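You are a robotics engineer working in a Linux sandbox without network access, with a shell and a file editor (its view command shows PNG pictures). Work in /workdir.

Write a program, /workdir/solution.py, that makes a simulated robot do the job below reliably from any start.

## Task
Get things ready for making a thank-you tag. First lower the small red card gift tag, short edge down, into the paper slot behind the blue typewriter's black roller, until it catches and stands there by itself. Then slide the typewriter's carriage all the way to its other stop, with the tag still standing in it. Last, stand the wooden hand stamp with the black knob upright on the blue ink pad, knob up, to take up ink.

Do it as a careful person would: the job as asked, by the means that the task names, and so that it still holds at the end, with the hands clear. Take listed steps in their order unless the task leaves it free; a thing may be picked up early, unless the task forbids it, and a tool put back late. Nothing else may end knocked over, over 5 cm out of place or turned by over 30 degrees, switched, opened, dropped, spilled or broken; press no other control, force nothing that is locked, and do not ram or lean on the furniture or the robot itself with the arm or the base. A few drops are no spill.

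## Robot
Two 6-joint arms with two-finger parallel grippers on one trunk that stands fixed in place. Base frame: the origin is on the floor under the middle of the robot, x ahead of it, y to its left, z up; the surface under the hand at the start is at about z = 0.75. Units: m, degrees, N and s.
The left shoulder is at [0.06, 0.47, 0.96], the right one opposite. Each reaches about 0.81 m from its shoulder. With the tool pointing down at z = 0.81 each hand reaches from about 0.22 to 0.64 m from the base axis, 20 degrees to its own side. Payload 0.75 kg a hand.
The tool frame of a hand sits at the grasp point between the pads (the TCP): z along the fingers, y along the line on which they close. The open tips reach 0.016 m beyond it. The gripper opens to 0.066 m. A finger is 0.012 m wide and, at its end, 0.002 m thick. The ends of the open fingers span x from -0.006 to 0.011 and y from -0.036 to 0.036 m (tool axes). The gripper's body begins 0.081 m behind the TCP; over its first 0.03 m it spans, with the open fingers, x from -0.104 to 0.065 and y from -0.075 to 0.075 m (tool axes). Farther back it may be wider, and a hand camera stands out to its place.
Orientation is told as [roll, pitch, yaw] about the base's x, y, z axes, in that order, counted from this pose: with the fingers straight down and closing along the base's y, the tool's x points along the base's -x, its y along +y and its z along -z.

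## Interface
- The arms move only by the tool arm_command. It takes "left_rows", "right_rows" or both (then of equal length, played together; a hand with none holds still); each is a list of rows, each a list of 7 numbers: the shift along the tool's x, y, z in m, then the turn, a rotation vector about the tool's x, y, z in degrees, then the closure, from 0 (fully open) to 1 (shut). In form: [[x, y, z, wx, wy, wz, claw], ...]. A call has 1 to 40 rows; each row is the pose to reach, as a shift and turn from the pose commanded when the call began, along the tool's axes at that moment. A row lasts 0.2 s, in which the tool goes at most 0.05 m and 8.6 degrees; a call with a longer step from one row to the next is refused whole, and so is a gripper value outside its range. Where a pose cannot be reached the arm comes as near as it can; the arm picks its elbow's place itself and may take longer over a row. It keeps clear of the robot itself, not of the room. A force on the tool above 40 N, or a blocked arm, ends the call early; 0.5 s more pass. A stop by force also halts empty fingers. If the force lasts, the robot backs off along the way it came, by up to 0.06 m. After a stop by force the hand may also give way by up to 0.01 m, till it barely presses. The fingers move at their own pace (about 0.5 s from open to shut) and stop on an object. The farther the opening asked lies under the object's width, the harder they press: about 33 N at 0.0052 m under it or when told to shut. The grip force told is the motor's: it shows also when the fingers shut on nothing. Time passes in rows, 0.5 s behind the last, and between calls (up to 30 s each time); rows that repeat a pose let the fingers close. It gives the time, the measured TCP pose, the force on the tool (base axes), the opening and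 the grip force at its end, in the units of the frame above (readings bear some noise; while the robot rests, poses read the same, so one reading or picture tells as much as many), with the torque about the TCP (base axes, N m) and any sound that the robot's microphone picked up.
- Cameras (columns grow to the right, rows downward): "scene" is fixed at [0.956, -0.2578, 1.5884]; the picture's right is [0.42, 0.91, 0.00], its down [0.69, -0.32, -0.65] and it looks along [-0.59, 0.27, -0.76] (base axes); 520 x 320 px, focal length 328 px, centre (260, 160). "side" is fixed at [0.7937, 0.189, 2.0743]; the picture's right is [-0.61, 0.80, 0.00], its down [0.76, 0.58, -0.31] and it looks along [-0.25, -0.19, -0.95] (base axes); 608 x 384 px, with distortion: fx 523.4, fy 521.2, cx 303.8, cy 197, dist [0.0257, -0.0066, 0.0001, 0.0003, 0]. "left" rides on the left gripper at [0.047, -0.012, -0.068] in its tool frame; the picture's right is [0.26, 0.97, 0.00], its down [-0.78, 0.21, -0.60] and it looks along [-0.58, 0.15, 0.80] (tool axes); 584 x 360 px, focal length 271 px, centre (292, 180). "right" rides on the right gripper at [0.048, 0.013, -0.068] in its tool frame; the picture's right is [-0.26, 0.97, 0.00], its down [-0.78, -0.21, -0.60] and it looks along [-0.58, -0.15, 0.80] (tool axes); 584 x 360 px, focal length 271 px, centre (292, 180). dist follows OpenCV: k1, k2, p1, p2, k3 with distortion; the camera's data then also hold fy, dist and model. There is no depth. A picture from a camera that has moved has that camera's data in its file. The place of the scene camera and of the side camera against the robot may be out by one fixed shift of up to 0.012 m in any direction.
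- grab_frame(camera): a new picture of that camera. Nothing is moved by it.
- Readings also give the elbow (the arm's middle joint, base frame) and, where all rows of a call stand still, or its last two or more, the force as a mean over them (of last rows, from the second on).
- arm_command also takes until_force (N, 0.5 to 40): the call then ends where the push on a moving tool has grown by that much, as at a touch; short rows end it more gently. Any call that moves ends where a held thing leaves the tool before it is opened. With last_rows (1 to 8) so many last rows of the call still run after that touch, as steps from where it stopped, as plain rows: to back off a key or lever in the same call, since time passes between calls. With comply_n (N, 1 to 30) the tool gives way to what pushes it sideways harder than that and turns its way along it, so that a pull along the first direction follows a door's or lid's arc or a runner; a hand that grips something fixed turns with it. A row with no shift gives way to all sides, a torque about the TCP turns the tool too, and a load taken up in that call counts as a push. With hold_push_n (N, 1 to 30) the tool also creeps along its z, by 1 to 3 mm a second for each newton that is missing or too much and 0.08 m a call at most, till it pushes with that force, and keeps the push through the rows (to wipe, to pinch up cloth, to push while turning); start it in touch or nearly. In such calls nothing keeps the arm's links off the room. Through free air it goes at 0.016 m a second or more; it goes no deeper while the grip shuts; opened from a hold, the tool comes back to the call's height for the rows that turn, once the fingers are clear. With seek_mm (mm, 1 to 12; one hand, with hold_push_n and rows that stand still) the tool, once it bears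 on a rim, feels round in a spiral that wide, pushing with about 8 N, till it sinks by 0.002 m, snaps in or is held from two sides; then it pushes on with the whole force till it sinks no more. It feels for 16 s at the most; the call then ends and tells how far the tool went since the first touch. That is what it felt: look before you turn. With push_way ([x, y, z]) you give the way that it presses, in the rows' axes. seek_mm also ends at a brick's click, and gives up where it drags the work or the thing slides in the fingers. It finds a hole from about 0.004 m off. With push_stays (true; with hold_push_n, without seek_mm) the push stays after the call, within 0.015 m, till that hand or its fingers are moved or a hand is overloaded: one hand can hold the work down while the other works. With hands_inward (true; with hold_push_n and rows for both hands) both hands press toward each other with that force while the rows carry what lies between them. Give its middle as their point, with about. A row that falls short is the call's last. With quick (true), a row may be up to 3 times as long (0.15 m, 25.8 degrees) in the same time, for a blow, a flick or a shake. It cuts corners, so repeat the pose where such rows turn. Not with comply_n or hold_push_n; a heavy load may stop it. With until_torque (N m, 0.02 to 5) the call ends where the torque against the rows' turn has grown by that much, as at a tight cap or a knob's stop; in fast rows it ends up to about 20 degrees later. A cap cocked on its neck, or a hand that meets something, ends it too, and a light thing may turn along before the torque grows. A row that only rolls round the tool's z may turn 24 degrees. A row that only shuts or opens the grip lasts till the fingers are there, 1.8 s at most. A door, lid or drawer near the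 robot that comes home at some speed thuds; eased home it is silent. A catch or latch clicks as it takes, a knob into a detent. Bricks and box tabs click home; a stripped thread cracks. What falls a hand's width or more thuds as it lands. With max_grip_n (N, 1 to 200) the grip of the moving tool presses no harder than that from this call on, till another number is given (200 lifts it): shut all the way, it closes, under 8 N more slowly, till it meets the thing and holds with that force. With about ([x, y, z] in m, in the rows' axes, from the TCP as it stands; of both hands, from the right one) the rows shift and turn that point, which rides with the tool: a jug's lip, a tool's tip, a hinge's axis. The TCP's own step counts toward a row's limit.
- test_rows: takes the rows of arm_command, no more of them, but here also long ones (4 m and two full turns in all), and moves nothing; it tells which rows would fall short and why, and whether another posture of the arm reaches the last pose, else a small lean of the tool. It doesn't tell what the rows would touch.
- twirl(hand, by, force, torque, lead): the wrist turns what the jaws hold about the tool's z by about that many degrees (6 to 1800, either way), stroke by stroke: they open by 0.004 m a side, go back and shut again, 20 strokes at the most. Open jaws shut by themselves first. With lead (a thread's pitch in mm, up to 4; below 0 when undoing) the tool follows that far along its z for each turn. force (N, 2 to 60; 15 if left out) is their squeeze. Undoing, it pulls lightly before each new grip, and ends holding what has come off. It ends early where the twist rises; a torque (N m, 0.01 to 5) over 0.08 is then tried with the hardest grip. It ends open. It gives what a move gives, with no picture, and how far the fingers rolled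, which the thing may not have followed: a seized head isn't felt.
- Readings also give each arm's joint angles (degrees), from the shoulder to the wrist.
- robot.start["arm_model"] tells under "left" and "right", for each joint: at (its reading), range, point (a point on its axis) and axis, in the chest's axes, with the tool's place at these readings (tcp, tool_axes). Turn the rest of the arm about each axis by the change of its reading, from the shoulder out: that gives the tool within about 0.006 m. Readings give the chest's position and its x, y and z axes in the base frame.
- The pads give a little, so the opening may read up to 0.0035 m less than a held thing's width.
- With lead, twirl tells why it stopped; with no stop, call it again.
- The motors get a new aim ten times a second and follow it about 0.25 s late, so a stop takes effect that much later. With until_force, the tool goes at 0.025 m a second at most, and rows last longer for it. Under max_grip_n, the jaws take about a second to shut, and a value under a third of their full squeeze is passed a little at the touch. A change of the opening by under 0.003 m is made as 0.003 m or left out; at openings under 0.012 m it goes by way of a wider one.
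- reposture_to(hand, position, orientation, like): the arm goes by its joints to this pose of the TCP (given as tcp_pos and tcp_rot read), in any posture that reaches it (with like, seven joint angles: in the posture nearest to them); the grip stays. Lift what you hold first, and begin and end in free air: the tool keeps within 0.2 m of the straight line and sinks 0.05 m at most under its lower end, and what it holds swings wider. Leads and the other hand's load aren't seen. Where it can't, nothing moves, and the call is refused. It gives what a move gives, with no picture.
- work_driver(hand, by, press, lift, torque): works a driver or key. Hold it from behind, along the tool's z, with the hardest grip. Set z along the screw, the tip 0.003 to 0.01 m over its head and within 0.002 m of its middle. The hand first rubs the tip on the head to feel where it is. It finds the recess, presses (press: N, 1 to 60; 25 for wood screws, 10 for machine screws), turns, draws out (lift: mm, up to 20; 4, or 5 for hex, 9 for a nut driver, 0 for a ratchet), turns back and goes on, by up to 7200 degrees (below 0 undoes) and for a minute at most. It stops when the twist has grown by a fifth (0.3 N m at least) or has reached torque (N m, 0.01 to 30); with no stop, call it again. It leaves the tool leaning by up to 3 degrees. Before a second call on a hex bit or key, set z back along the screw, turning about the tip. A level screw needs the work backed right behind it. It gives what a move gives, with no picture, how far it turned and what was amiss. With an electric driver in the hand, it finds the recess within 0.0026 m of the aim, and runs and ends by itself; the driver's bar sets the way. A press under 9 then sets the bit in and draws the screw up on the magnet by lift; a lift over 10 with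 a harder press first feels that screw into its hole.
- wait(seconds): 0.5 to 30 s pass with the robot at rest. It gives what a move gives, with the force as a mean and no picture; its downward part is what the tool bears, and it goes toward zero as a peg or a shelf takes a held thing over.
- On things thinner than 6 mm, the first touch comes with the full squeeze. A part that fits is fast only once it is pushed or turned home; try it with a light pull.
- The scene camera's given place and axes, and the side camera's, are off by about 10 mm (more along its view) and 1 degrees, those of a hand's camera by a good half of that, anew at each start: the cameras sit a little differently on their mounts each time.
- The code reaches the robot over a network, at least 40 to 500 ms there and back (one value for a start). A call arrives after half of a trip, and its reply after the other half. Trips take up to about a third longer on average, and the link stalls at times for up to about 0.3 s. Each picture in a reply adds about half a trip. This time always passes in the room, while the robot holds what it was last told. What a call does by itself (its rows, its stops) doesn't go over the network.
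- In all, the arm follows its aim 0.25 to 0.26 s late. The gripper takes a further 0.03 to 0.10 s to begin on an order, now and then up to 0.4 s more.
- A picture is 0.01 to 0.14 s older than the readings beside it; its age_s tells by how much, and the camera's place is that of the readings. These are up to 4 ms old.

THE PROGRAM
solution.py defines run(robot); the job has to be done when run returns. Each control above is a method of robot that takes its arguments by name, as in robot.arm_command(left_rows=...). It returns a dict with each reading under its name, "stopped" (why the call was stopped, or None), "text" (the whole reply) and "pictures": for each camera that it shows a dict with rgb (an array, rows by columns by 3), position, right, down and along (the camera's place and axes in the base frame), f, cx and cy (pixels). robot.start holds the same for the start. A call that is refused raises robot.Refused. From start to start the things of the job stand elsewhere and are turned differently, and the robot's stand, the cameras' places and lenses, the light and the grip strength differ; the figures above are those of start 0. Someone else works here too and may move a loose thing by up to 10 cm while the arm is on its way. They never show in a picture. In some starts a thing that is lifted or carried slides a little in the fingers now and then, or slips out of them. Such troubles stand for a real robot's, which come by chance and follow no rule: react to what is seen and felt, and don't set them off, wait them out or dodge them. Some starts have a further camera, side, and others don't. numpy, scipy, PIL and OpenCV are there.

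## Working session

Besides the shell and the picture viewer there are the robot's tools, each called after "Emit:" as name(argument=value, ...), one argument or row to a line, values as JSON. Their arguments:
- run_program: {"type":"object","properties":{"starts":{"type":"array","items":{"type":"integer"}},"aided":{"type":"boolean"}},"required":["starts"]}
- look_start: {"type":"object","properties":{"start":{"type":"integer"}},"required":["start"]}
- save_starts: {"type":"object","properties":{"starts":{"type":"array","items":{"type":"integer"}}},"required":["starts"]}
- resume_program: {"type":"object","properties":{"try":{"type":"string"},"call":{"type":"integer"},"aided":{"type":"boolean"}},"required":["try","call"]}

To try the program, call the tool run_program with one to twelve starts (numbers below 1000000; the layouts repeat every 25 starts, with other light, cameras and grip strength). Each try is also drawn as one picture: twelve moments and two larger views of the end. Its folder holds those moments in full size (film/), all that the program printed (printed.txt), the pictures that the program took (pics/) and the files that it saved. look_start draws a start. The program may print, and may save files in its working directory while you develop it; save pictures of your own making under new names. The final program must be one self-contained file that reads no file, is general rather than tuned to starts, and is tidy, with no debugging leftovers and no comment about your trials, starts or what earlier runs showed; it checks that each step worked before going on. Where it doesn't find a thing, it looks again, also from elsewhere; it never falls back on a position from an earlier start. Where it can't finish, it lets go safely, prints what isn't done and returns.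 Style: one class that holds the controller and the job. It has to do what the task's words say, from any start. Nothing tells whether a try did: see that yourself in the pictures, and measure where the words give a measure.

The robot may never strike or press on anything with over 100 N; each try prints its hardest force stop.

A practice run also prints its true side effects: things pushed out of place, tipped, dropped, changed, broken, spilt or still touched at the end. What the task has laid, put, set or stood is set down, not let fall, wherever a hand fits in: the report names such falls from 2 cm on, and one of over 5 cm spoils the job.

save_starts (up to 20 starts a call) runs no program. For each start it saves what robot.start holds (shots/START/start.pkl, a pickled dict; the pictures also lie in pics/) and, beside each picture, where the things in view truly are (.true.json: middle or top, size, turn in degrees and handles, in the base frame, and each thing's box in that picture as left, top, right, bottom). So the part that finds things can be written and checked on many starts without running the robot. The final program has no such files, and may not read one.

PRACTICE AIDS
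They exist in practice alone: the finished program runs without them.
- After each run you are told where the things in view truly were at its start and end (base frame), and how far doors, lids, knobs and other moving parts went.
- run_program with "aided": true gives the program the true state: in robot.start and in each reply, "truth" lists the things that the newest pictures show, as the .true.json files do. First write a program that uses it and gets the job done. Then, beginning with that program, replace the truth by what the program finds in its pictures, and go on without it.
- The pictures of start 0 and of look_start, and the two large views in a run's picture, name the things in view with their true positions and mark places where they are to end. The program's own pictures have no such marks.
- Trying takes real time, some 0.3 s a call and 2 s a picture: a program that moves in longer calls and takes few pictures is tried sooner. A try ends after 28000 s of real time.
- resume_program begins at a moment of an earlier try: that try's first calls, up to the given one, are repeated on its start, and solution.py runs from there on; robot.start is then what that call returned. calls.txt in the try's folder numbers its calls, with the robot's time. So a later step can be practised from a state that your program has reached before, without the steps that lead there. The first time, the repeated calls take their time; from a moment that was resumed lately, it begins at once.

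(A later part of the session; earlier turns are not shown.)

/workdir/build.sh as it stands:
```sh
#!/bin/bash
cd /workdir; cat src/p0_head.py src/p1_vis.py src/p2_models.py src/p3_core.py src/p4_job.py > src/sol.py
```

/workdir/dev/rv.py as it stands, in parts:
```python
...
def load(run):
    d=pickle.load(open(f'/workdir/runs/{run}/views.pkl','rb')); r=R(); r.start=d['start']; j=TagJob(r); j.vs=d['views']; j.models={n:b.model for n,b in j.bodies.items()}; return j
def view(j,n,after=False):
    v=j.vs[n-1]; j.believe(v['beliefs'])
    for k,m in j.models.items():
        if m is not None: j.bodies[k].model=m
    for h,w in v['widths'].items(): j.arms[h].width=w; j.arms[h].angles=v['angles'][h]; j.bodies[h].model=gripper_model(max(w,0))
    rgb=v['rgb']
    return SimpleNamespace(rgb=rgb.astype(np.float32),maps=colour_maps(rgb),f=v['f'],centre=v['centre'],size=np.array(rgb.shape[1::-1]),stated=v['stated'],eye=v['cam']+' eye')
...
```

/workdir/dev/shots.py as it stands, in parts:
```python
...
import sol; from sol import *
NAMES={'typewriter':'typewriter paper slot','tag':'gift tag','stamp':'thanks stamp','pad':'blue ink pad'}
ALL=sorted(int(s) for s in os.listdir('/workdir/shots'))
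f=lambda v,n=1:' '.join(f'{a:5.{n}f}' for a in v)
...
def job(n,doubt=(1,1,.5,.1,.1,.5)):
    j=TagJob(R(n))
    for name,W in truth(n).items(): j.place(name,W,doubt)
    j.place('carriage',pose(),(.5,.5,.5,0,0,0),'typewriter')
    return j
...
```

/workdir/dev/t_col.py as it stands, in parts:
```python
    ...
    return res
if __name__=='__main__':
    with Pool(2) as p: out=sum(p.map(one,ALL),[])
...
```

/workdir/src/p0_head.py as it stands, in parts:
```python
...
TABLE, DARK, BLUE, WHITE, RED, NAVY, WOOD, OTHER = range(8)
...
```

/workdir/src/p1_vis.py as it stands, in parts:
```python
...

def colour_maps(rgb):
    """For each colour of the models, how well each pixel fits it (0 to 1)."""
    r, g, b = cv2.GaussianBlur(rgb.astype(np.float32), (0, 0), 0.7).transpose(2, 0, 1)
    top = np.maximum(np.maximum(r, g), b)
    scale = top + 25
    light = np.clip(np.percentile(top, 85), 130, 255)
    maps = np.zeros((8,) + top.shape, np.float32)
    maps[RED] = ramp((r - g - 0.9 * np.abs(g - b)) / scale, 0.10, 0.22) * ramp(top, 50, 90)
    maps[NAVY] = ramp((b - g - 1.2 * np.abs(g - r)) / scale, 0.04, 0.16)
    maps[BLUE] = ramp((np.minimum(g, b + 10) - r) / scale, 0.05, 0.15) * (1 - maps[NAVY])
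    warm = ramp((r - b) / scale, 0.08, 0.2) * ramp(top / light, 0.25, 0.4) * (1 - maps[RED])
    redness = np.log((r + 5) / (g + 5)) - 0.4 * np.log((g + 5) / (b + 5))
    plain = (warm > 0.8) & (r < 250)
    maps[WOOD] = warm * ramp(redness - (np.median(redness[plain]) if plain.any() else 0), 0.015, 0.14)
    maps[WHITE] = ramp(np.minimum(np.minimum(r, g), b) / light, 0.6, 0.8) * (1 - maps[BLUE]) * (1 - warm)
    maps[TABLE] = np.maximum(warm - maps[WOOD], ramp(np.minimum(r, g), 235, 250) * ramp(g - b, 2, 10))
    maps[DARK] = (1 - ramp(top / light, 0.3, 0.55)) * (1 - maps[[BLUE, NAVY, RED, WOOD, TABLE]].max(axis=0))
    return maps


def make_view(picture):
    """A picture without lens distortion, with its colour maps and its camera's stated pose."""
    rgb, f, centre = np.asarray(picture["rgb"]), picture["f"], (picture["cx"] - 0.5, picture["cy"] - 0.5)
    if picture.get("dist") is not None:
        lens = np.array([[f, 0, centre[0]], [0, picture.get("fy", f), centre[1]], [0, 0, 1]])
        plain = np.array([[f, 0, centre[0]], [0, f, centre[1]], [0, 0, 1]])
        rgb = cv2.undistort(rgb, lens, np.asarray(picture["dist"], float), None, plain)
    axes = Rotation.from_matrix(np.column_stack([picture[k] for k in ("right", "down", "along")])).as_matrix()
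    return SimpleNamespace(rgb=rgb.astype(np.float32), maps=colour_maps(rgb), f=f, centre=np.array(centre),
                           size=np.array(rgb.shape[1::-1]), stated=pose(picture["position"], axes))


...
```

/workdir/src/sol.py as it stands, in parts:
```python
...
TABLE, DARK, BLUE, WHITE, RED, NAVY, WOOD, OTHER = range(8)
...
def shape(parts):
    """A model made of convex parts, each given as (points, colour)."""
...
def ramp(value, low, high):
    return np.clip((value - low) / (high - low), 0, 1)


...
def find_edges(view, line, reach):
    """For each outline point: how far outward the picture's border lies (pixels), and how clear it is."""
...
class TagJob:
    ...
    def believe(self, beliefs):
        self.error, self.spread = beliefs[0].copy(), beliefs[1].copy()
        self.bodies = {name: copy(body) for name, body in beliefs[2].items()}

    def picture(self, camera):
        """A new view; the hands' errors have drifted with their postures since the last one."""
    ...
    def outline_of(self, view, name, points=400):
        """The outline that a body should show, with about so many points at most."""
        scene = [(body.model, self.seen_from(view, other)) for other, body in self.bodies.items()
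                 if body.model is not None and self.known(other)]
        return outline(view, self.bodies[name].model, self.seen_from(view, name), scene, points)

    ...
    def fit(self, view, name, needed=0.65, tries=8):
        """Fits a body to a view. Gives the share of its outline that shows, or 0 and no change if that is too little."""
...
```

```bash
cd /workdir/dev; cat > mklines.py <<'E'
from shots import *
import rv,re
D=pickle.load(open('/workdir/dev/col.pkl','rb')); out=[]
last=None
for d in D:
    if d['n']!=last: j=job(d['n']); last=d['n']
    v=j.picture(d['cam']); j.believe(d['beliefs'])
    L={n:j.outline_of(v,n if n!='fing' else d['cam']) for n,s in d['sh'].items() if s>0.4}
    out.append(dict(id=f"{d['n']}{d['cam'][:2]}",rgb=d['rgb'],lines=L,kind='start'))
for run in sorted(os.listdir('/workdir/runs')):
    if run<'017' or not os.path.exists(f'/workdir/runs/{run}/views.pkl'): continue
    j=rv.load(run); log=open(f'/workdir/runs/{run}/log.txt').read().split('PIC ')[1:]
    for n in range(3,len(j.vs)):
        v=rv.view(j,n); names=set(re.findall(r'(?:fit |refi|find) (typewriter|carriage|tag|stamp|pad) +(?:0\.[5-9]|1\.0)',log[n-1]))
        par={k:b.parent for k,b in j.bodies.items()}; mods={k:b.model for k,b in j.bodies.items()}
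        j.believe(j.vs[n]['beliefs'])
        for k in mods: j.bodies[k].model=mods[k]
        L={k:j.outline_of(v,k) for k in names if j.bodies[k].parent==par[k] or k=='carriage'}
        if L: out.append(dict(id=f"{run[1:3]}_{run.split('start')[1]}v{n}",rgb=j.vs[n-1]['rgb'],lines=L,kind='run'))
j=rv.load('019_start7')
for n in(5,6):
    v=rv.view(j,n); print(j.fit(v,'typewriter',.3,10)); j.fit(v,'carriage',.3)
    out.append(dict(id=f'19_7v{n}',rgb=j.vs[n-1]['rgb'],lines={k:j.outline_of(v,k) for k in('typewriter','carriage')},kind='run'))
pickle.dump(out,open('/workdir/dev/lines.pkl','wb')); print(len(out))
E
cat > t_maps.py <<'E'
from shots import *
from multiprocessing import Pool
D=pickle.load(open('/workdir/dev/lines.pkl','rb'))
NM='TABLE DARK BLUE WHITE RED NAVY WOOD'.split()
def shares(i):
    d=D[i]; rgb=d['rgb']; v=SimpleNamespace(rgb=rgb.astype(np.float32),maps=FN(rgb),size=np.array(rgb.shape[1::-1])); r={}
    for n,l in d['lines'].items():
        if len(l.points)<15: continue
        o,c=find_edges(v,l,3); g=(c>.3)&(abs(o)<1.5)
        off=[]
        for s in((9,4),(-5,10),(-8,-7)):
            l2=copy(l); l2.pixels=l.pixels+s; o2,c2=find_edges(v,l2,3); off.append(np.mean((c2>.3)&(abs(o2)<1.5)))
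        r[n]=(g.mean(),np.mean(off),{(a,b):(g[(l.inside==a)&(l.outside==b)].sum(),((l.inside==a)&(l.outside==b)).sum()) for a,b in set(zip(l.inside,l.outside))})
    return r
def report(fn,pairs=False,names=('fing','typewriter','carriage','tag','stamp','pad')):
    global FN; FN=fn
    with Pool(2) as p: Rr=p.map(shares,range(len(D)))
    for n in names:
        for kind in('start','run'):
            a=sorted((r[n][0],d['id'],r[n][1]) for r,d in zip(Rr,D) if n in r and d['kind']==kind)
            if a: print(f'{n:10s} {kind:5s} {len(a):3d}',f(np.percentile([x[0] for x in a],[3,10,50]),2),f'off {np.mean([x[2] for x in a]):.2f} |',' '.join(f'{x[1]}:{x[0]:.2f}' for x in a[:6]))
        if pairs:
            P={}
            for r in Rr:
                for k,c in (r[n][2].items() if n in r else()): P.setdefault(k,[]).append(c)
            print('      ',' '.join(f'{NM[a]}/{NM[b]} {np.sum(c,0)[0]/np.sum(c,0)[1]:.2f}({100*np.sum(c,0)[1]/sum(np.sum(x,0)[1] for x in P.values()):.0f}%)' for (a,b),c in P.items() if np.sum(c,0)[1]>300))
if __name__=='__main__': report(colour_maps,True)
E
export OMP_NUM_THREADS=1 OPENBLAS_NUM_THREADS=1; time python mklines.py; time python t_maps.py
```

```text
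0.7305389221556886
0.8435114503816794
833
fing       start 195  0.86  0.95  0.98 off 0.10 | 110ri:0.64 105le:0.64 138ri:0.70 109le:0.70 158le:0.72 149le:0.72
       DARK/TABLE 0.97(86%) DARK/BLUE 0.97(13%) DARK/RED 1.00(1%) DARK/NAVY 0.96(1%)
typewriter start 390  0.79  0.88  0.98 off 0.08 | 100le:0.45 104si:0.56 36si:0.59 133si:0.64 141si:0.66 155sc:0.70
typewriter run   342  0.77  0.84  0.96 off 0.11 | 19_10v31:0.64 19_11v31:0.67 19_2v31:0.67 19_13v45:0.68 18_20v32:0.68 17_20v42:0.71
       DARK/BLUE 0.89(0%) BLUE/TABLE 0.93(27%) BLUE/WHITE 0.99(1%) DARK/TABLE 0.89(3%) WHITE/BLUE 0.95(59%) BLUE/DARK 0.97(10%)
carriage   run   321  0.75  0.82  0.96 off 0.05 | 18_1v37:0.14 18_1v21:0.32 18_3v9:0.68 18_1v10:0.73 19_7v5:0.73 17_3v9:0.73
       DARK/TABLE 0.98(35%) DARK/BLUE 0.82(34%) BLUE/TABLE 0.97(15%) BLUE/DARK 0.92(16%)
tag        start 251  0.95  0.97  1.00 off 0.06 | 32ri:0.64 149sc:0.94 8sc:0.94 133sc:0.94 105sc:0.95 106si:0.95
tag        run   250  0.93  0.95  0.98 off 0.03 | 18_3v23:0.85 17_20v26:0.86 17_20v36:0.88 18_0v27:0.90 18_20v22:0.91 18_20v24:0.92
       RED/TABLE 0.99(70%) RED/DARK 0.98(28%) RED/BLUE 1.00(1%)
stamp      start 294  0.68  0.74  0.89 off 0.05 | 103sc:0.45 20si:0.46 19sc:0.51 150sc:0.54 7sc:0.62 141le:0.64
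stamp      run    68  0.67  0.77  0.90 off 0.06 | 19_2v39:0.64 18_1v34:0.67 18_1v33:0.67 19_2v35:0.71 18_0v38:0.73 18_20v37:0.76
       DARK/TABLE 0.90(21%) DARK/WOOD 0.91(24%) WOOD/TABLE 0.84(52%) WOOD/NAVY 1.00(2%)
pad        start 315  0.77  0.85  0.98 off 0.08 | 149si:0.60 18si:0.65 11si:0.67 15si:0.72 19ri:0.73 138si:0.74
pad        run    48  0.72  0.85  0.97 off 0.06 | 18_3v41:0.69 18_1v46:0.72 18_0v41:0.72 19_2v44:0.73 19_12v3:0.83 19_10v41:0.86
       DARK/TABLE 0.99(55%) NAVY/TABLE 1.00(7%) NAVY/DARK 0.88(38%)
real	2m30.804s
user	2m25.639s
sys	0m5.159s

real	0m16.095s
user	0m23.678s
sys	0m5.893s
```

```bash
cd /workdir/dev; cat > /tmp/a.py <<'E'
import sys; sys.path.insert(0,'/workdir/dev')
from t_maps import *
def mk(kr=1.0,kb=0.5,wl=(0.6,0.8),ww=(0.08,0.2),bl=(0.05,0.15),wd=(0.015,0.14),nv=(0.04,0.16),kw=0.4):
  def cm(rgb):
    r, g, b = cv2.GaussianBlur(rgb.astype(np.float32), (0, 0), 0.7).transpose(2, 0, 1)
    plain=(g>1.15*b)&(r>0.95*g)&(r<1.35*g)&(g>90)&(r<250)
    r0,g0=r,g
    if plain.mean()>0.02:
        fr=(1.094/np.median(r[plain]/g[plain]))**kr; fb=(0.705/np.median(b[plain]/g[plain]))**kb
        r=r*np.clip(fr,0.9,1.1); b=b*np.clip(fb,0.93,1.07)
    top = np.maximum(np.maximum(r, g), b)
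    scale = top + 25
    light = np.clip(np.percentile(top, 85), 130, 255)
    maps = np.zeros((8,) + top.shape, np.float32)
    maps[RED] = ramp((r - g - 0.9 * np.abs(g - b)) / scale, 0.10, 0.22) * ramp(top, 50, 90)
    maps[NAVY] = ramp((b - g - 1.2 * np.abs(g - r)) / scale, *nv)
    maps[BLUE] = ramp((np.minimum(g, b + 10) - r) / scale, *bl) * (1 - maps[NAVY])
    warm = ramp((r - b) / scale, 0.08, 0.2) * ramp(top / light, 0.25, 0.4) * (1 - maps[RED])
    redness = np.log((r + 5) / (g + 5)) - kw * np.log((g + 5) / (b + 5))
    plain = (warm > 0.8) & (r0 < 250)
    maps[WOOD] = warm * ramp(redness - (np.median(redness[plain]) if plain.any() else 0), *wd)
    maps[WHITE] = ramp(np.minimum(np.minimum(r, g), b) / light, *wl) * (1 - maps[BLUE]) * (1 - ramp((r - b) / scale, *ww))
    maps[TABLE] = np.maximum(warm - maps[WOOD], ramp(np.minimum(r0, g), 235, 250) * ramp(g - b, 2, 10))
    maps[DARK] = (1 - ramp(top / light, 0.3, 0.55)) * (1 - maps[[BLUE, NAVY, RED, WOOD, TABLE]].max(axis=0))
    return maps
  return cm
N=('typewriter','carriage','stamp','pad')
for k in (dict(),dict(wl=(0.5,0.7),ww=(0.14,0.24)),dict(wl=(0.5,0.7),ww=(0.14,0.24),bl=(0.02,0.11),wd=(0.01,0.1),nv=(0.03,0.12))):
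    print(k); report(mk(**k),False,N)
E
export OMP_NUM_THREADS=1 OPENBLAS_NUM_THREADS=1; python /tmp/a.py
```

```text
{}
typewriter start 390  0.84  0.91  0.98 off 0.08 | 100le:0.45 104si:0.56 36si:0.60 155sc:0.73 6sc:0.76 17sc:0.76
typewriter run   342  0.80  0.86  0.96 off 0.12 | 19_2v31:0.65 19_10v31:0.66 19_11v31:0.68 19_13v45:0.68 18_20v32:0.70 19_12v31:0.72
carriage   run   321  0.77  0.82  0.96 off 0.05 | 18_1v37:0.16 18_1v21:0.25 18_3v18:0.70 18_3v9:0.70 19_12v16:0.70 18_0v29:0.74
stamp      start 294  0.68  0.75  0.89 off 0.05 | 20si:0.46 19sc:0.51 103sc:0.55 150sc:0.56 7sc:0.62 141le:0.64
stamp      run    68  0.67  0.76  0.90 off 0.06 | 19_2v39:0.64 18_1v33:0.67 18_1v34:0.67 18_0v38:0.68 19_2v35:0.70 18_20v37:0.76
pad        start 315  0.76  0.85  0.98 off 0.08 | 18si:0.65 15si:0.68 124si:0.71 12sc:0.73 19ri:0.73 110si:0.73
pad        run    48  0.73  0.84  0.97 off 0.06 | 18_3v41:0.69 18_0v41:0.72 19_12v3:0.75 18_1v46:0.75 19_2v44:0.76 19_10v41:0.87
{'wl': (0.5, 0.7), 'ww': (0.14, 0.24)}
typewriter start 390  0.82  0.89  0.98 off 0.08 | 100le:0.45 104si:0.56 36si:0.61 118sc:0.73 148sc:0.73 3sc:0.74
typewriter run   342  0.75  0.87  0.96 off 0.12 | 19_2v31:0.65 19_10v31:0.66 19_11v31:0.67 19_13v45:0.67 18_20v32:0.69 18_3v3:0.71
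carriage   run   321  0.77  0.82  0.96 off 0.05 | 18_1v37:0.16 18_1v21:0.25 18_3v18:0.70 18_3v9:0.70 19_12v16:0.70 18_0v29:0.74
stamp      start 294  0.68  0.75  0.89 off 0.05 | 20si:0.46 19sc:0.51 103sc:0.55 150sc:0.56 7sc:0.62 141le:0.64
stamp      run    68  0.67  0.76  0.90 off 0.06 | 19_2v39:0.64 18_1v33:0.67 18_1v34:0.67 18_0v38:0.68 19_2v35:0.70 18_20v37:0.76
pad        start 315  0.76  0.85  0.98 off 0.08 | 18si:0.65 15si:0.68 124si:0.71 12sc:0.73 19ri:0.73 110si:0.73
pad        run    48  0.73  0.84  0.97 off 0.06 | 18_3v41:0.69 18_0v41:0.72 19_12v3:0.75 18_1v46:0.75 19_2v44:0.76 19_10v41:0.87
{'wl': (0.5, 0.7), 'ww': (0.14, 0.24), 'bl': (0.02, 0.11), 'wd': (0.01, 0.1), 'nv': (0.03, 0.12)}
typewriter start 390  0.83  0.89  0.98 off 0.08 | 100le:0.46 104si:0.57 36si:0.61 118sc:0.75 148sc:0.75 38sc:0.78
typewriter run   342  0.76  0.87  0.96 off 0.11 | 19_10v29:0.66 19_10v31:0.68 18_3v9:0.71 18_20v32:0.72 19_13v45:0.72 19_11v31:0.73
carriage   run   321  0.82  0.88  0.96 off 0.05 | 18_1v21:0.11 18_1v37:0.17 18_3v18:0.48 19_12v16:0.50 19_10v18:0.55 17_20v27:0.78
stamp      start 294  0.69  0.76  0.90 off 0.07 | 6le:0.45 19sc:0.51 103sc:0.55 150sc:0.56 20si:0.62 141le:0.65
stamp      run    68  0.63  0.72  0.92 off 0.07 | 18_20v35:0.42 18_20v37:0.62 18_20v31:0.63 17_20v41:0.67 18_1v34:0.69 19_2v39:0.69
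pad        start 315  0.72  0.82  0.97 off 0.08 | 18si:0.62 11si:0.65 138si:0.67 15si:0.68 120ri:0.68 124si:0.69
pad        run    48  0.72  0.81  0.94 off 0.07 | 18_3v41:0.69 19_12v3:0.72 18_0v41:0.72 18_1v46:0.77 19_2v44:0.78 19_2v42:0.83
```

```bash
cd /workdir/dev; python - <<'E'
import re
s=open('/workdir/src/p1_vis.py').read()
old=s[s.index('def colour_maps'):s.index('def make_view')]
new='''def colour_maps(rgb):
    """For each colour of the models, how well each pixel fits it (0 to 1)."""
    r, g, b = cv2.GaussianBlur(rgb.astype(np.float32), (0, 0), 0.7).transpose(2, 0, 1)
    glare, clipped = ramp(np.minimum(r, g), 235, 250) * ramp(g - b, 2, 10), r > 250
    table = (g > 1.15 * b) & (r > 0.95 * g) & (r < 1.35 * g) & (g > 90) & ~clipped
    if table.mean() > 0.02:  # the table's known tint tells the camera's colour cast
        r = r * np.clip(1.094 * np.median(g[table] / r[table]), 0.9, 1.1)
        b = b * np.clip(0.705 * np.median(g[table] / b[table]), 0.87, 1.15) ** 0.5
    top = np.maximum(np.maximum(r, g), b)
    scale = top + 25
    light = np.clip(np.percentile(top, 85), 130, 255)
    maps = np.zeros((8,) + top.shape, np.float32)
    maps[RED] = ramp((r - g - 0.9 * np.abs(g - b)) / scale, 0.10, 0.22) * ramp(top, 50, 90)
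    maps[NAVY] = ramp((b - g - 1.2 * np.abs(g - r)) / scale, 0.04, 0.16)
    maps[BLUE] = ramp((np.minimum(g, b + 10) - r) / scale, 0.03, 0.13) * (1 - maps[NAVY])
    warm = ramp((r - b) / scale, 0.08, 0.2) * ramp(top / light, 0.25, 0.4) * (1 - maps[RED])
    redness = np.log((r + 5) / (g + 5)) - 0.4 * np.log((g + 5) / (b + 5))
    plain = (warm > 0.8) & ~clipped
    maps[WOOD] = warm * ramp(redness - (np.median(redness[plain]) if plain.any() else 0), 0.015, 0.14)
    maps[WHITE] = (ramp(np.minimum(np.minimum(r, g), b) / light, 0.55, 0.77) * (1 - maps[BLUE])
                   * (1 - ramp((r - b) / scale, 0.12, 0.22)))
    maps[TABLE] = np.maximum(warm - maps[WOOD], glare)
    maps[DARK] = (1 - ramp(top / light, 0.3, 0.55)) * (1 - maps[[BLUE, NAVY, RED, WOOD, TABLE]].max(axis=0))
    return maps


'''
open('/workdir/src/p1_vis.py','w').write(s.replace(old,new))
E
../build.sh
cat > showl.py <<'E'
from t_maps import *
pal=np.array([[120,200,230],[40,40,40],[220,150,60],[255,255,255],[0,0,255],[160,0,80],[30,90,160],[0,255,0]],float)
ims=[]
for a in sys.argv[1:]:
    i,n=a.split(':'); d=[d for d in D if d['id']==i][0]; rgb=d['rgb']; l=d['lines'][n]
    v=SimpleNamespace(rgb=rgb.astype(np.float32),maps=colour_maps(rgb),size=np.array(rgb.shape[1::-1])); o,c=find_edges(v,l,3)
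    lo,hi=l.pixels.min(0)-15,l.pixels.max(0)+15; z=min(480/(hi-lo)[0],340/(hi-lo)[1]); M=np.array([[z,0,-z*lo[0]],[0,z,-z*lo[1]]])
    im=cv2.warpAffine((255*(rgb[...,::-1]/255)**.75).astype(np.uint8),M,(480,340),flags=cv2.INTER_CUBIC)
    mp=cv2.warpAffine(np.clip(np.einsum('chw,ck->hwk',v.maps,pal)+np.clip(1-v.maps.sum(0),0,1)[...,None]*[0,255,0],0,255).astype(np.uint8),M,(480,340))
    for p,x,y in zip((l.pixels-lo)*z,o,c): cv2.circle(im,tuple(int(round(q*8)) for q in p),10,(255,0,255) if y<.3 else (0,0,255) if abs(x)>1.5 else (0,255,0),-1,cv2.LINE_AA,3)
    cv2.putText(im,f'{a} {np.mean((c>.3)&(abs(o)<1.5)):.2f}',(3,14),0,.5,(0,0,0),2); ims.append(np.hstack([im,mp]))
if len(ims)%2: ims.append(ims[0]*0)
cv2.imwrite('/tmp/m.jpg',np.vstack([np.hstack(ims[i:i+2]) for i in range(0,len(ims),2)]),[1,88])
E
python showl.py 19_2v31:typewriter 19_13v45:typewriter 19_2v39:stamp 18_1v33:stamp 18_3v41:pad 141le:stamp
```

```text
(no output)
```

View /tmp/m.jpg

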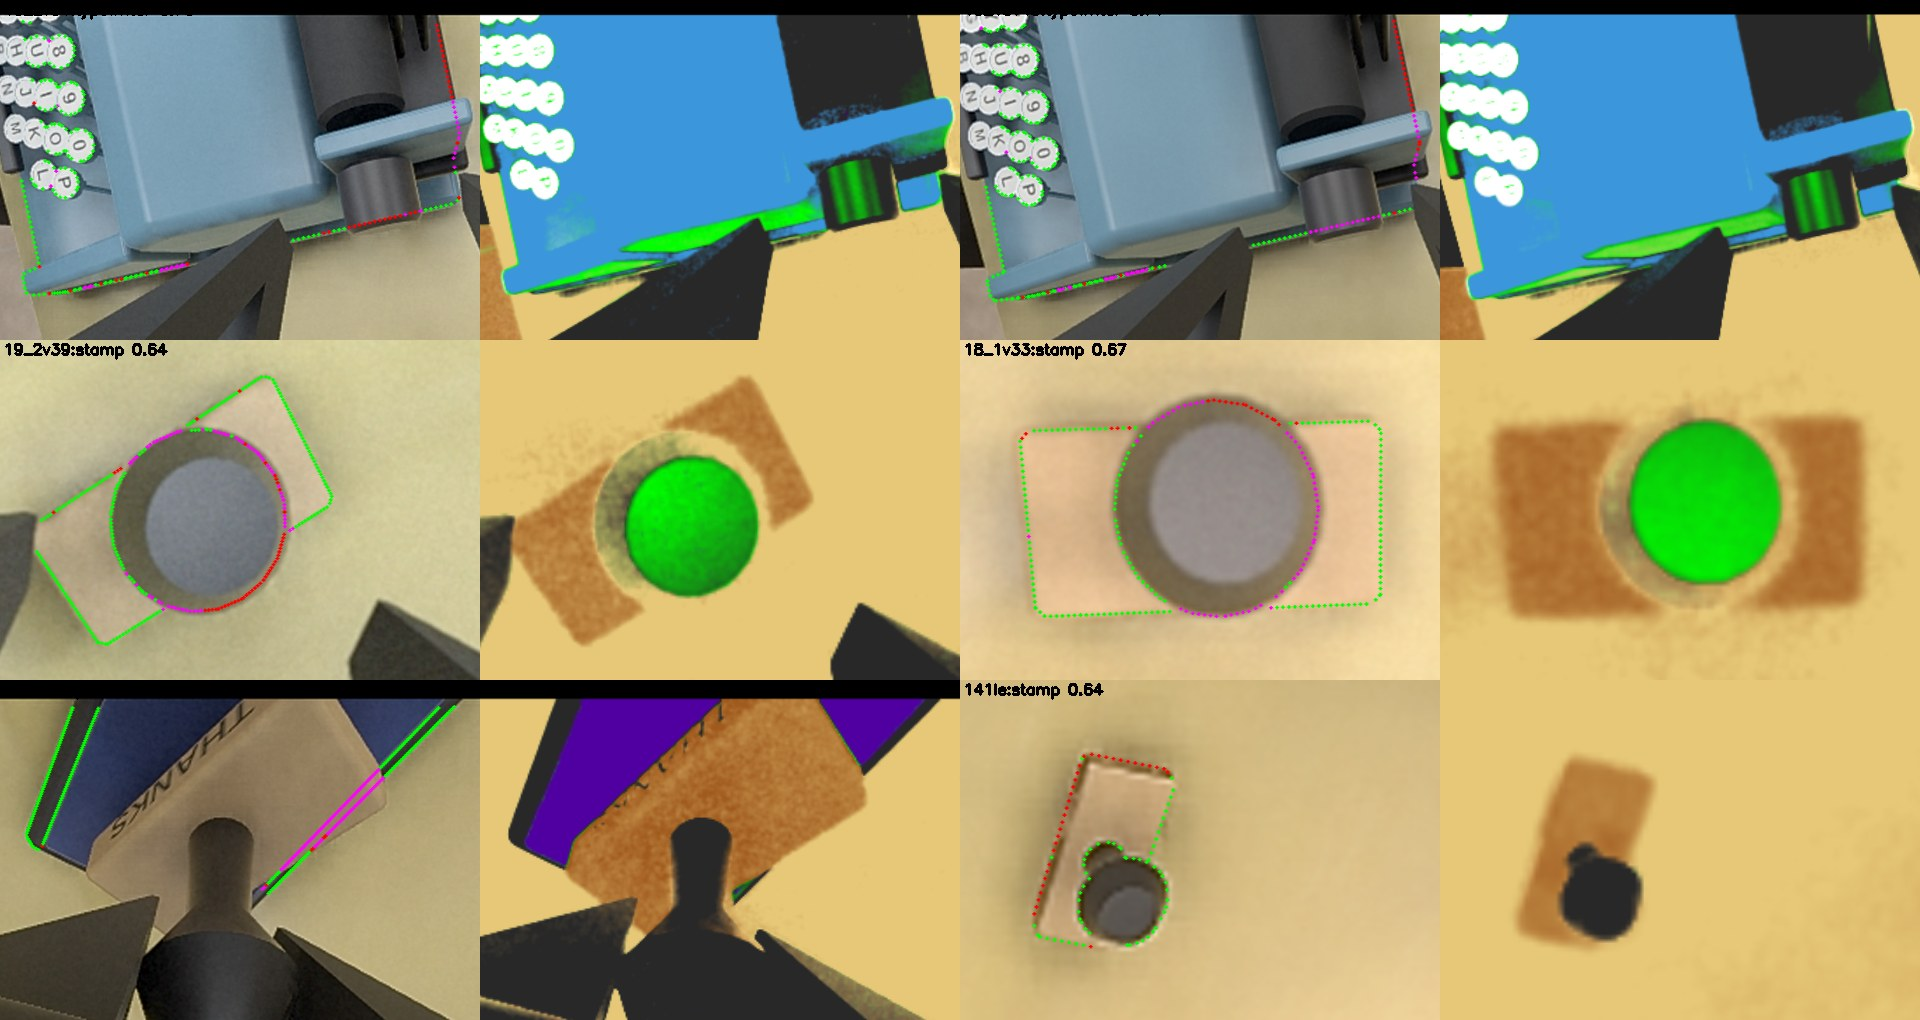

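```bash
cd /workdir/dev; cat > /tmp/a.py <<'E'
import sys; sys.path.insert(0,'/workdir/dev')
from t_maps import *
import inspect
src=inspect.getsource(colour_maps)
def var(*pairs):
    s=src
    for a,b in pairs:
        assert a in s,a
        s=s.replace(a,b)
    g=dict(vars(sol)); exec(s,g); return g['colour_maps']
old="maps[DARK] = (1 - ramp(top / light, 0.3, 0.55)) * (1 - maps[[BLUE, NAVY, RED, WOOD, TABLE]].max(axis=0))"
N=('fing','typewriter','carriage','tag','stamp','pad')
report(colour_maps,False,N)
for lo,hi,k in((0.3,0.85,0.5),(0.35,0.8,0.7)):
  print(lo,hi,k)
  report(var((old,f"maps[DARK] = (1 - ramp(top / light, {lo}, {hi})) * (1 - maps[[BLUE, NAVY, RED]].max(axis=0)); maps[TABLE] *= 1 - {k} * maps[DARK]")),True,N)
E
export OMP_NUM_THREADS=1 OPENBLAS_NUM_THREADS=1; python /tmp/a.py
```

```text
fing       start 195  0.86  0.95  0.98 off 0.10 | 110ri:0.64 105le:0.64 138ri:0.70 109le:0.70 149le:0.72 158le:0.72
typewriter start 390  0.85  0.91  0.98 off 0.08 | 100le:0.45 104si:0.58 36si:0.61 118sc:0.77 38sc:0.79 155sc:0.79
typewriter run   342  0.79  0.88  0.96 off 0.11 | 19_10v31:0.68 19_2v31:0.70 18_20v32:0.71 19_13v45:0.71 19_11v31:0.72 19_12v31:0.74
carriage   run   321  0.80  0.86  0.96 off 0.05 | 18_1v21:0.11 18_1v37:0.17 19_12v16:0.56 18_3v18:0.57 19_10v18:0.62 17_0v30:0.77
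tag        start 251  0.95  0.97  1.00 off 0.06 | 32ri:0.62 149sc:0.94 8sc:0.94 133sc:0.94 105sc:0.95 106si:0.95
tag        run   250  0.93  0.95  0.98 off 0.03 | 18_3v23:0.85 17_20v36:0.86 18_0v27:0.90 18_20v22:0.91 18_20v24:0.92 17_20v34:0.92
stamp      start 294  0.68  0.75  0.89 off 0.05 | 20si:0.46 19sc:0.51 103sc:0.55 150sc:0.56 7sc:0.62 141le:0.64
stamp      run    68  0.67  0.76  0.90 off 0.06 | 19_2v39:0.64 18_1v33:0.67 18_1v34:0.67 18_0v38:0.68 19_2v35:0.70 18_20v37:0.76
pad        start 315  0.76  0.85  0.98 off 0.08 | 18si:0.65 15si:0.68 124si:0.71 12sc:0.73 19ri:0.73 110si:0.73
pad        run    48  0.73  0.84  0.97 off 0.06 | 18_3v41:0.69 18_0v41:0.72 19_12v3:0.75 18_1v46:0.75 19_2v44:0.76 19_10v41:0.87
0.3 0.85 0.5
fing       start 195  0.82  0.92  0.98 off 0.10 | 158le:0.58 110ri:0.62 105le:0.65 138ri:0.65 109le:0.70 149le:0.72
       DARK/TABLE 0.96(86%) DARK/BLUE 0.97(13%) DARK/RED 1.00(1%) DARK/NAVY 0.95(1%)
typewriter start 390  0.84  0.91  0.98 off 0.08 | 100le:0.46 104si:0.56 36si:0.58 118sc:0.77 155sc:0.78 17sc:0.78
typewriter run   342  0.78  0.88  0.96 off 0.11 | 18_1v10:0.57 19_2v31:0.65 19_11v31:0.65 19_13v45:0.66 18_20v32:0.68 19_10v31:0.69
       DARK/BLUE 0.94(0%) BLUE/TABLE 0.93(27%) BLUE/WHITE 0.99(1%) DARK/TABLE 0.90(3%) WHITE/BLUE 0.97(59%) BLUE/DARK 0.96(10%)
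carriage   run   321  0.80  0.86  0.96 off 0.05 | 18_1v21:0.11 18_1v37:0.16 19_12v16:0.56 18_3v18:0.57 19_10v18:0.62 17_0v30:0.77
       DARK/TABLE 0.99(35%) DARK/BLUE 0.87(34%) BLUE/TABLE 0.97(15%) BLUE/DARK 0.92(16%)
tag        start 251  0.95  0.97  1.00 off 0.06 | 32ri:0.62 149sc:0.94 8sc:0.94 105sc:0.95 106si:0.95 128sc:0.95
tag        run   250  0.92  0.95  0.98 off 0.02 | 18_3v23:0.85 17_20v36:0.86 17_3v23:0.89 18_20v24:0.89 18_0v27:0.90 18_3v21:0.91
       RED/TABLE 0.99(70%) RED/DARK 0.98(28%) RED/BLUE 1.00(1%)
stamp      start 294  0.69  0.77  0.91 off 0.06 | 150sc:0.33 19sc:0.51 20si:0.56 103sc:0.57 7sc:0.64 141le:0.65
stamp      run    68  0.76  0.83  0.94 off 0.06 | 18_0v38:0.71 18_1v34:0.75 19_2v39:0.76 18_20v35:0.77 19_2v35:0.78 18_20v37:0.80
       DARK/TABLE 0.95(21%) DARK/WOOD 0.95(24%) WOOD/TABLE 0.85(52%) WOOD/NAVY 1.00(2%)
pad        start 315  0.73  0.83  0.98 off 0.08 | 18si:0.65 20si:0.67 138si:0.67 124si:0.70 15si:0.70 12sc:0.72
pad        run    48  0.71  0.82  0.95 off 0.06 | 18_0v41:0.28 18_3v41:0.69 19_12v3:0.73 18_1v46:0.74 19_2v44:0.76 19_10v41:0.84
       DARK/TABLE 0.99(55%) NAVY/TABLE 1.00(7%) NAVY/DARK 0.86(38%)
0.35 0.8 0.7
fing       start 195  0.82  0.91  0.98 off 0.10 | 158le:0.57 110ri:0.62 138ri:0.64 105le:0.65 109le:0.70 149le:0.70
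       DARK/TABLE 0.95(86%) DARK/BLUE 0.97(13%) DARK/RED 1.00(1%) DARK/NAVY 0.95(1%)
typewriter start 390  0.83  0.90  0.98 off 0.08 | 100le:0.46 36si:0.54 104si:0.56 155sc:0.74 118sc:0.77 148sc:0.78
typewriter run   342  0.78  0.88  0.96 off 0.11 | 18_1v10:0.56 19_2v31:0.61 19_13v45:0.63 19_11v31:0.64 18_1v37:0.66 18_20v32:0.67
       DARK/BLUE 0.94(0%) BLUE/TABLE 0.92(27%) BLUE/WHITE 0.99(1%) DARK/TABLE 0.89(3%) WHITE/BLUE 0.97(59%) BLUE/DARK 0.96(10%)
carriage   run   321  0.79  0.86  0.96 off 0.05 | 18_1v21:0.11 18_1v37:0.16 19_12v16:0.56 18_3v18:0.57 19_10v18:0.62 18_3v9:0.77
       DARK/TABLE 0.99(35%) DARK/BLUE 0.87(34%) BLUE/TABLE 0.97(15%) BLUE/DARK 0.92(16%)
tag        start 251  0.95  0.97  1.00 off 0.06 | 32ri:0.62 8sc:0.94 105sc:0.95 106si:0.95 128sc:0.95 149sc:0.95
tag        run   250  0.92  0.95  0.98 off 0.02 | 18_3v23:0.85 17_20v36:0.88 17_3v23:0.89 18_20v24:0.89 18_0v27:0.90 18_3v21:0.91
       RED/TABLE 0.99(70%) RED/DARK 0.97(28%) RED/BLUE 1.00(1%)
stamp      start 294  0.68  0.76  0.90 off 0.06 | 150sc:0.33 19sc:0.51 20si:0.56 103sc:0.57 24ri:0.58 141le:0.65
stamp      run    68  0.75  0.82  0.94 off 0.06 | 18_0v38:0.71 18_20v35:0.75 18_20v37:0.75 19_2v39:0.77 19_2v35:0.77 18_1v34:0.78
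       DARK/TABLE 0.96(21%) DARK/WOOD 0.96(24%) WOOD/TABLE 0.84(52%) WOOD/NAVY 1.00(2%)
pad        start 315  0.73  0.83  0.98 off 0.08 | 20si:0.65 18si:0.65 138si:0.67 15si:0.68 120si:0.70 20le:0.71
pad        run    48  0.70  0.76  0.95 off 0.06 | 18_0v41:0.23 18_3v41:0.70 18_20v30:0.70 17_20v40:0.72 18_1v46:0.74 19_12v3:0.76
       DARK/TABLE 0.98(55%) NAVY/TABLE 1.00(7%) NAVY/DARK 0.86(38%)
```

```bash
cd /workdir/dev; python - <<'E'
s=open('/workdir/src/p1_vis.py').read()
a="""    maps[TABLE] = np.maximum(warm - maps[WOOD], glare)
    maps[DARK] = (1 - ramp(top / light, 0.3, 0.55)) * (1 - maps[[BLUE, NAVY, RED, WOOD, TABLE]].max(axis=0))
"""
b="""    maps[DARK] = (1 - ramp(top / light, 0.3, 0.85)) * (1 - maps[[BLUE, NAVY, RED]].max(axis=0))
    maps[TABLE] = np.maximum(warm - maps[WOOD], glare) * (1 - maps[DARK] / 2)
"""
assert a in s
open('/workdir/src/p1_vis.py','w').write(s.replace(a,b))
E
../build.sh; python showl.py 18_0v41:pad 18si:pad 19_12v3:pad 18_0v38:stamp 19_12v16:carriage 18_1v10:typewriter
```

```text
(no output)
```

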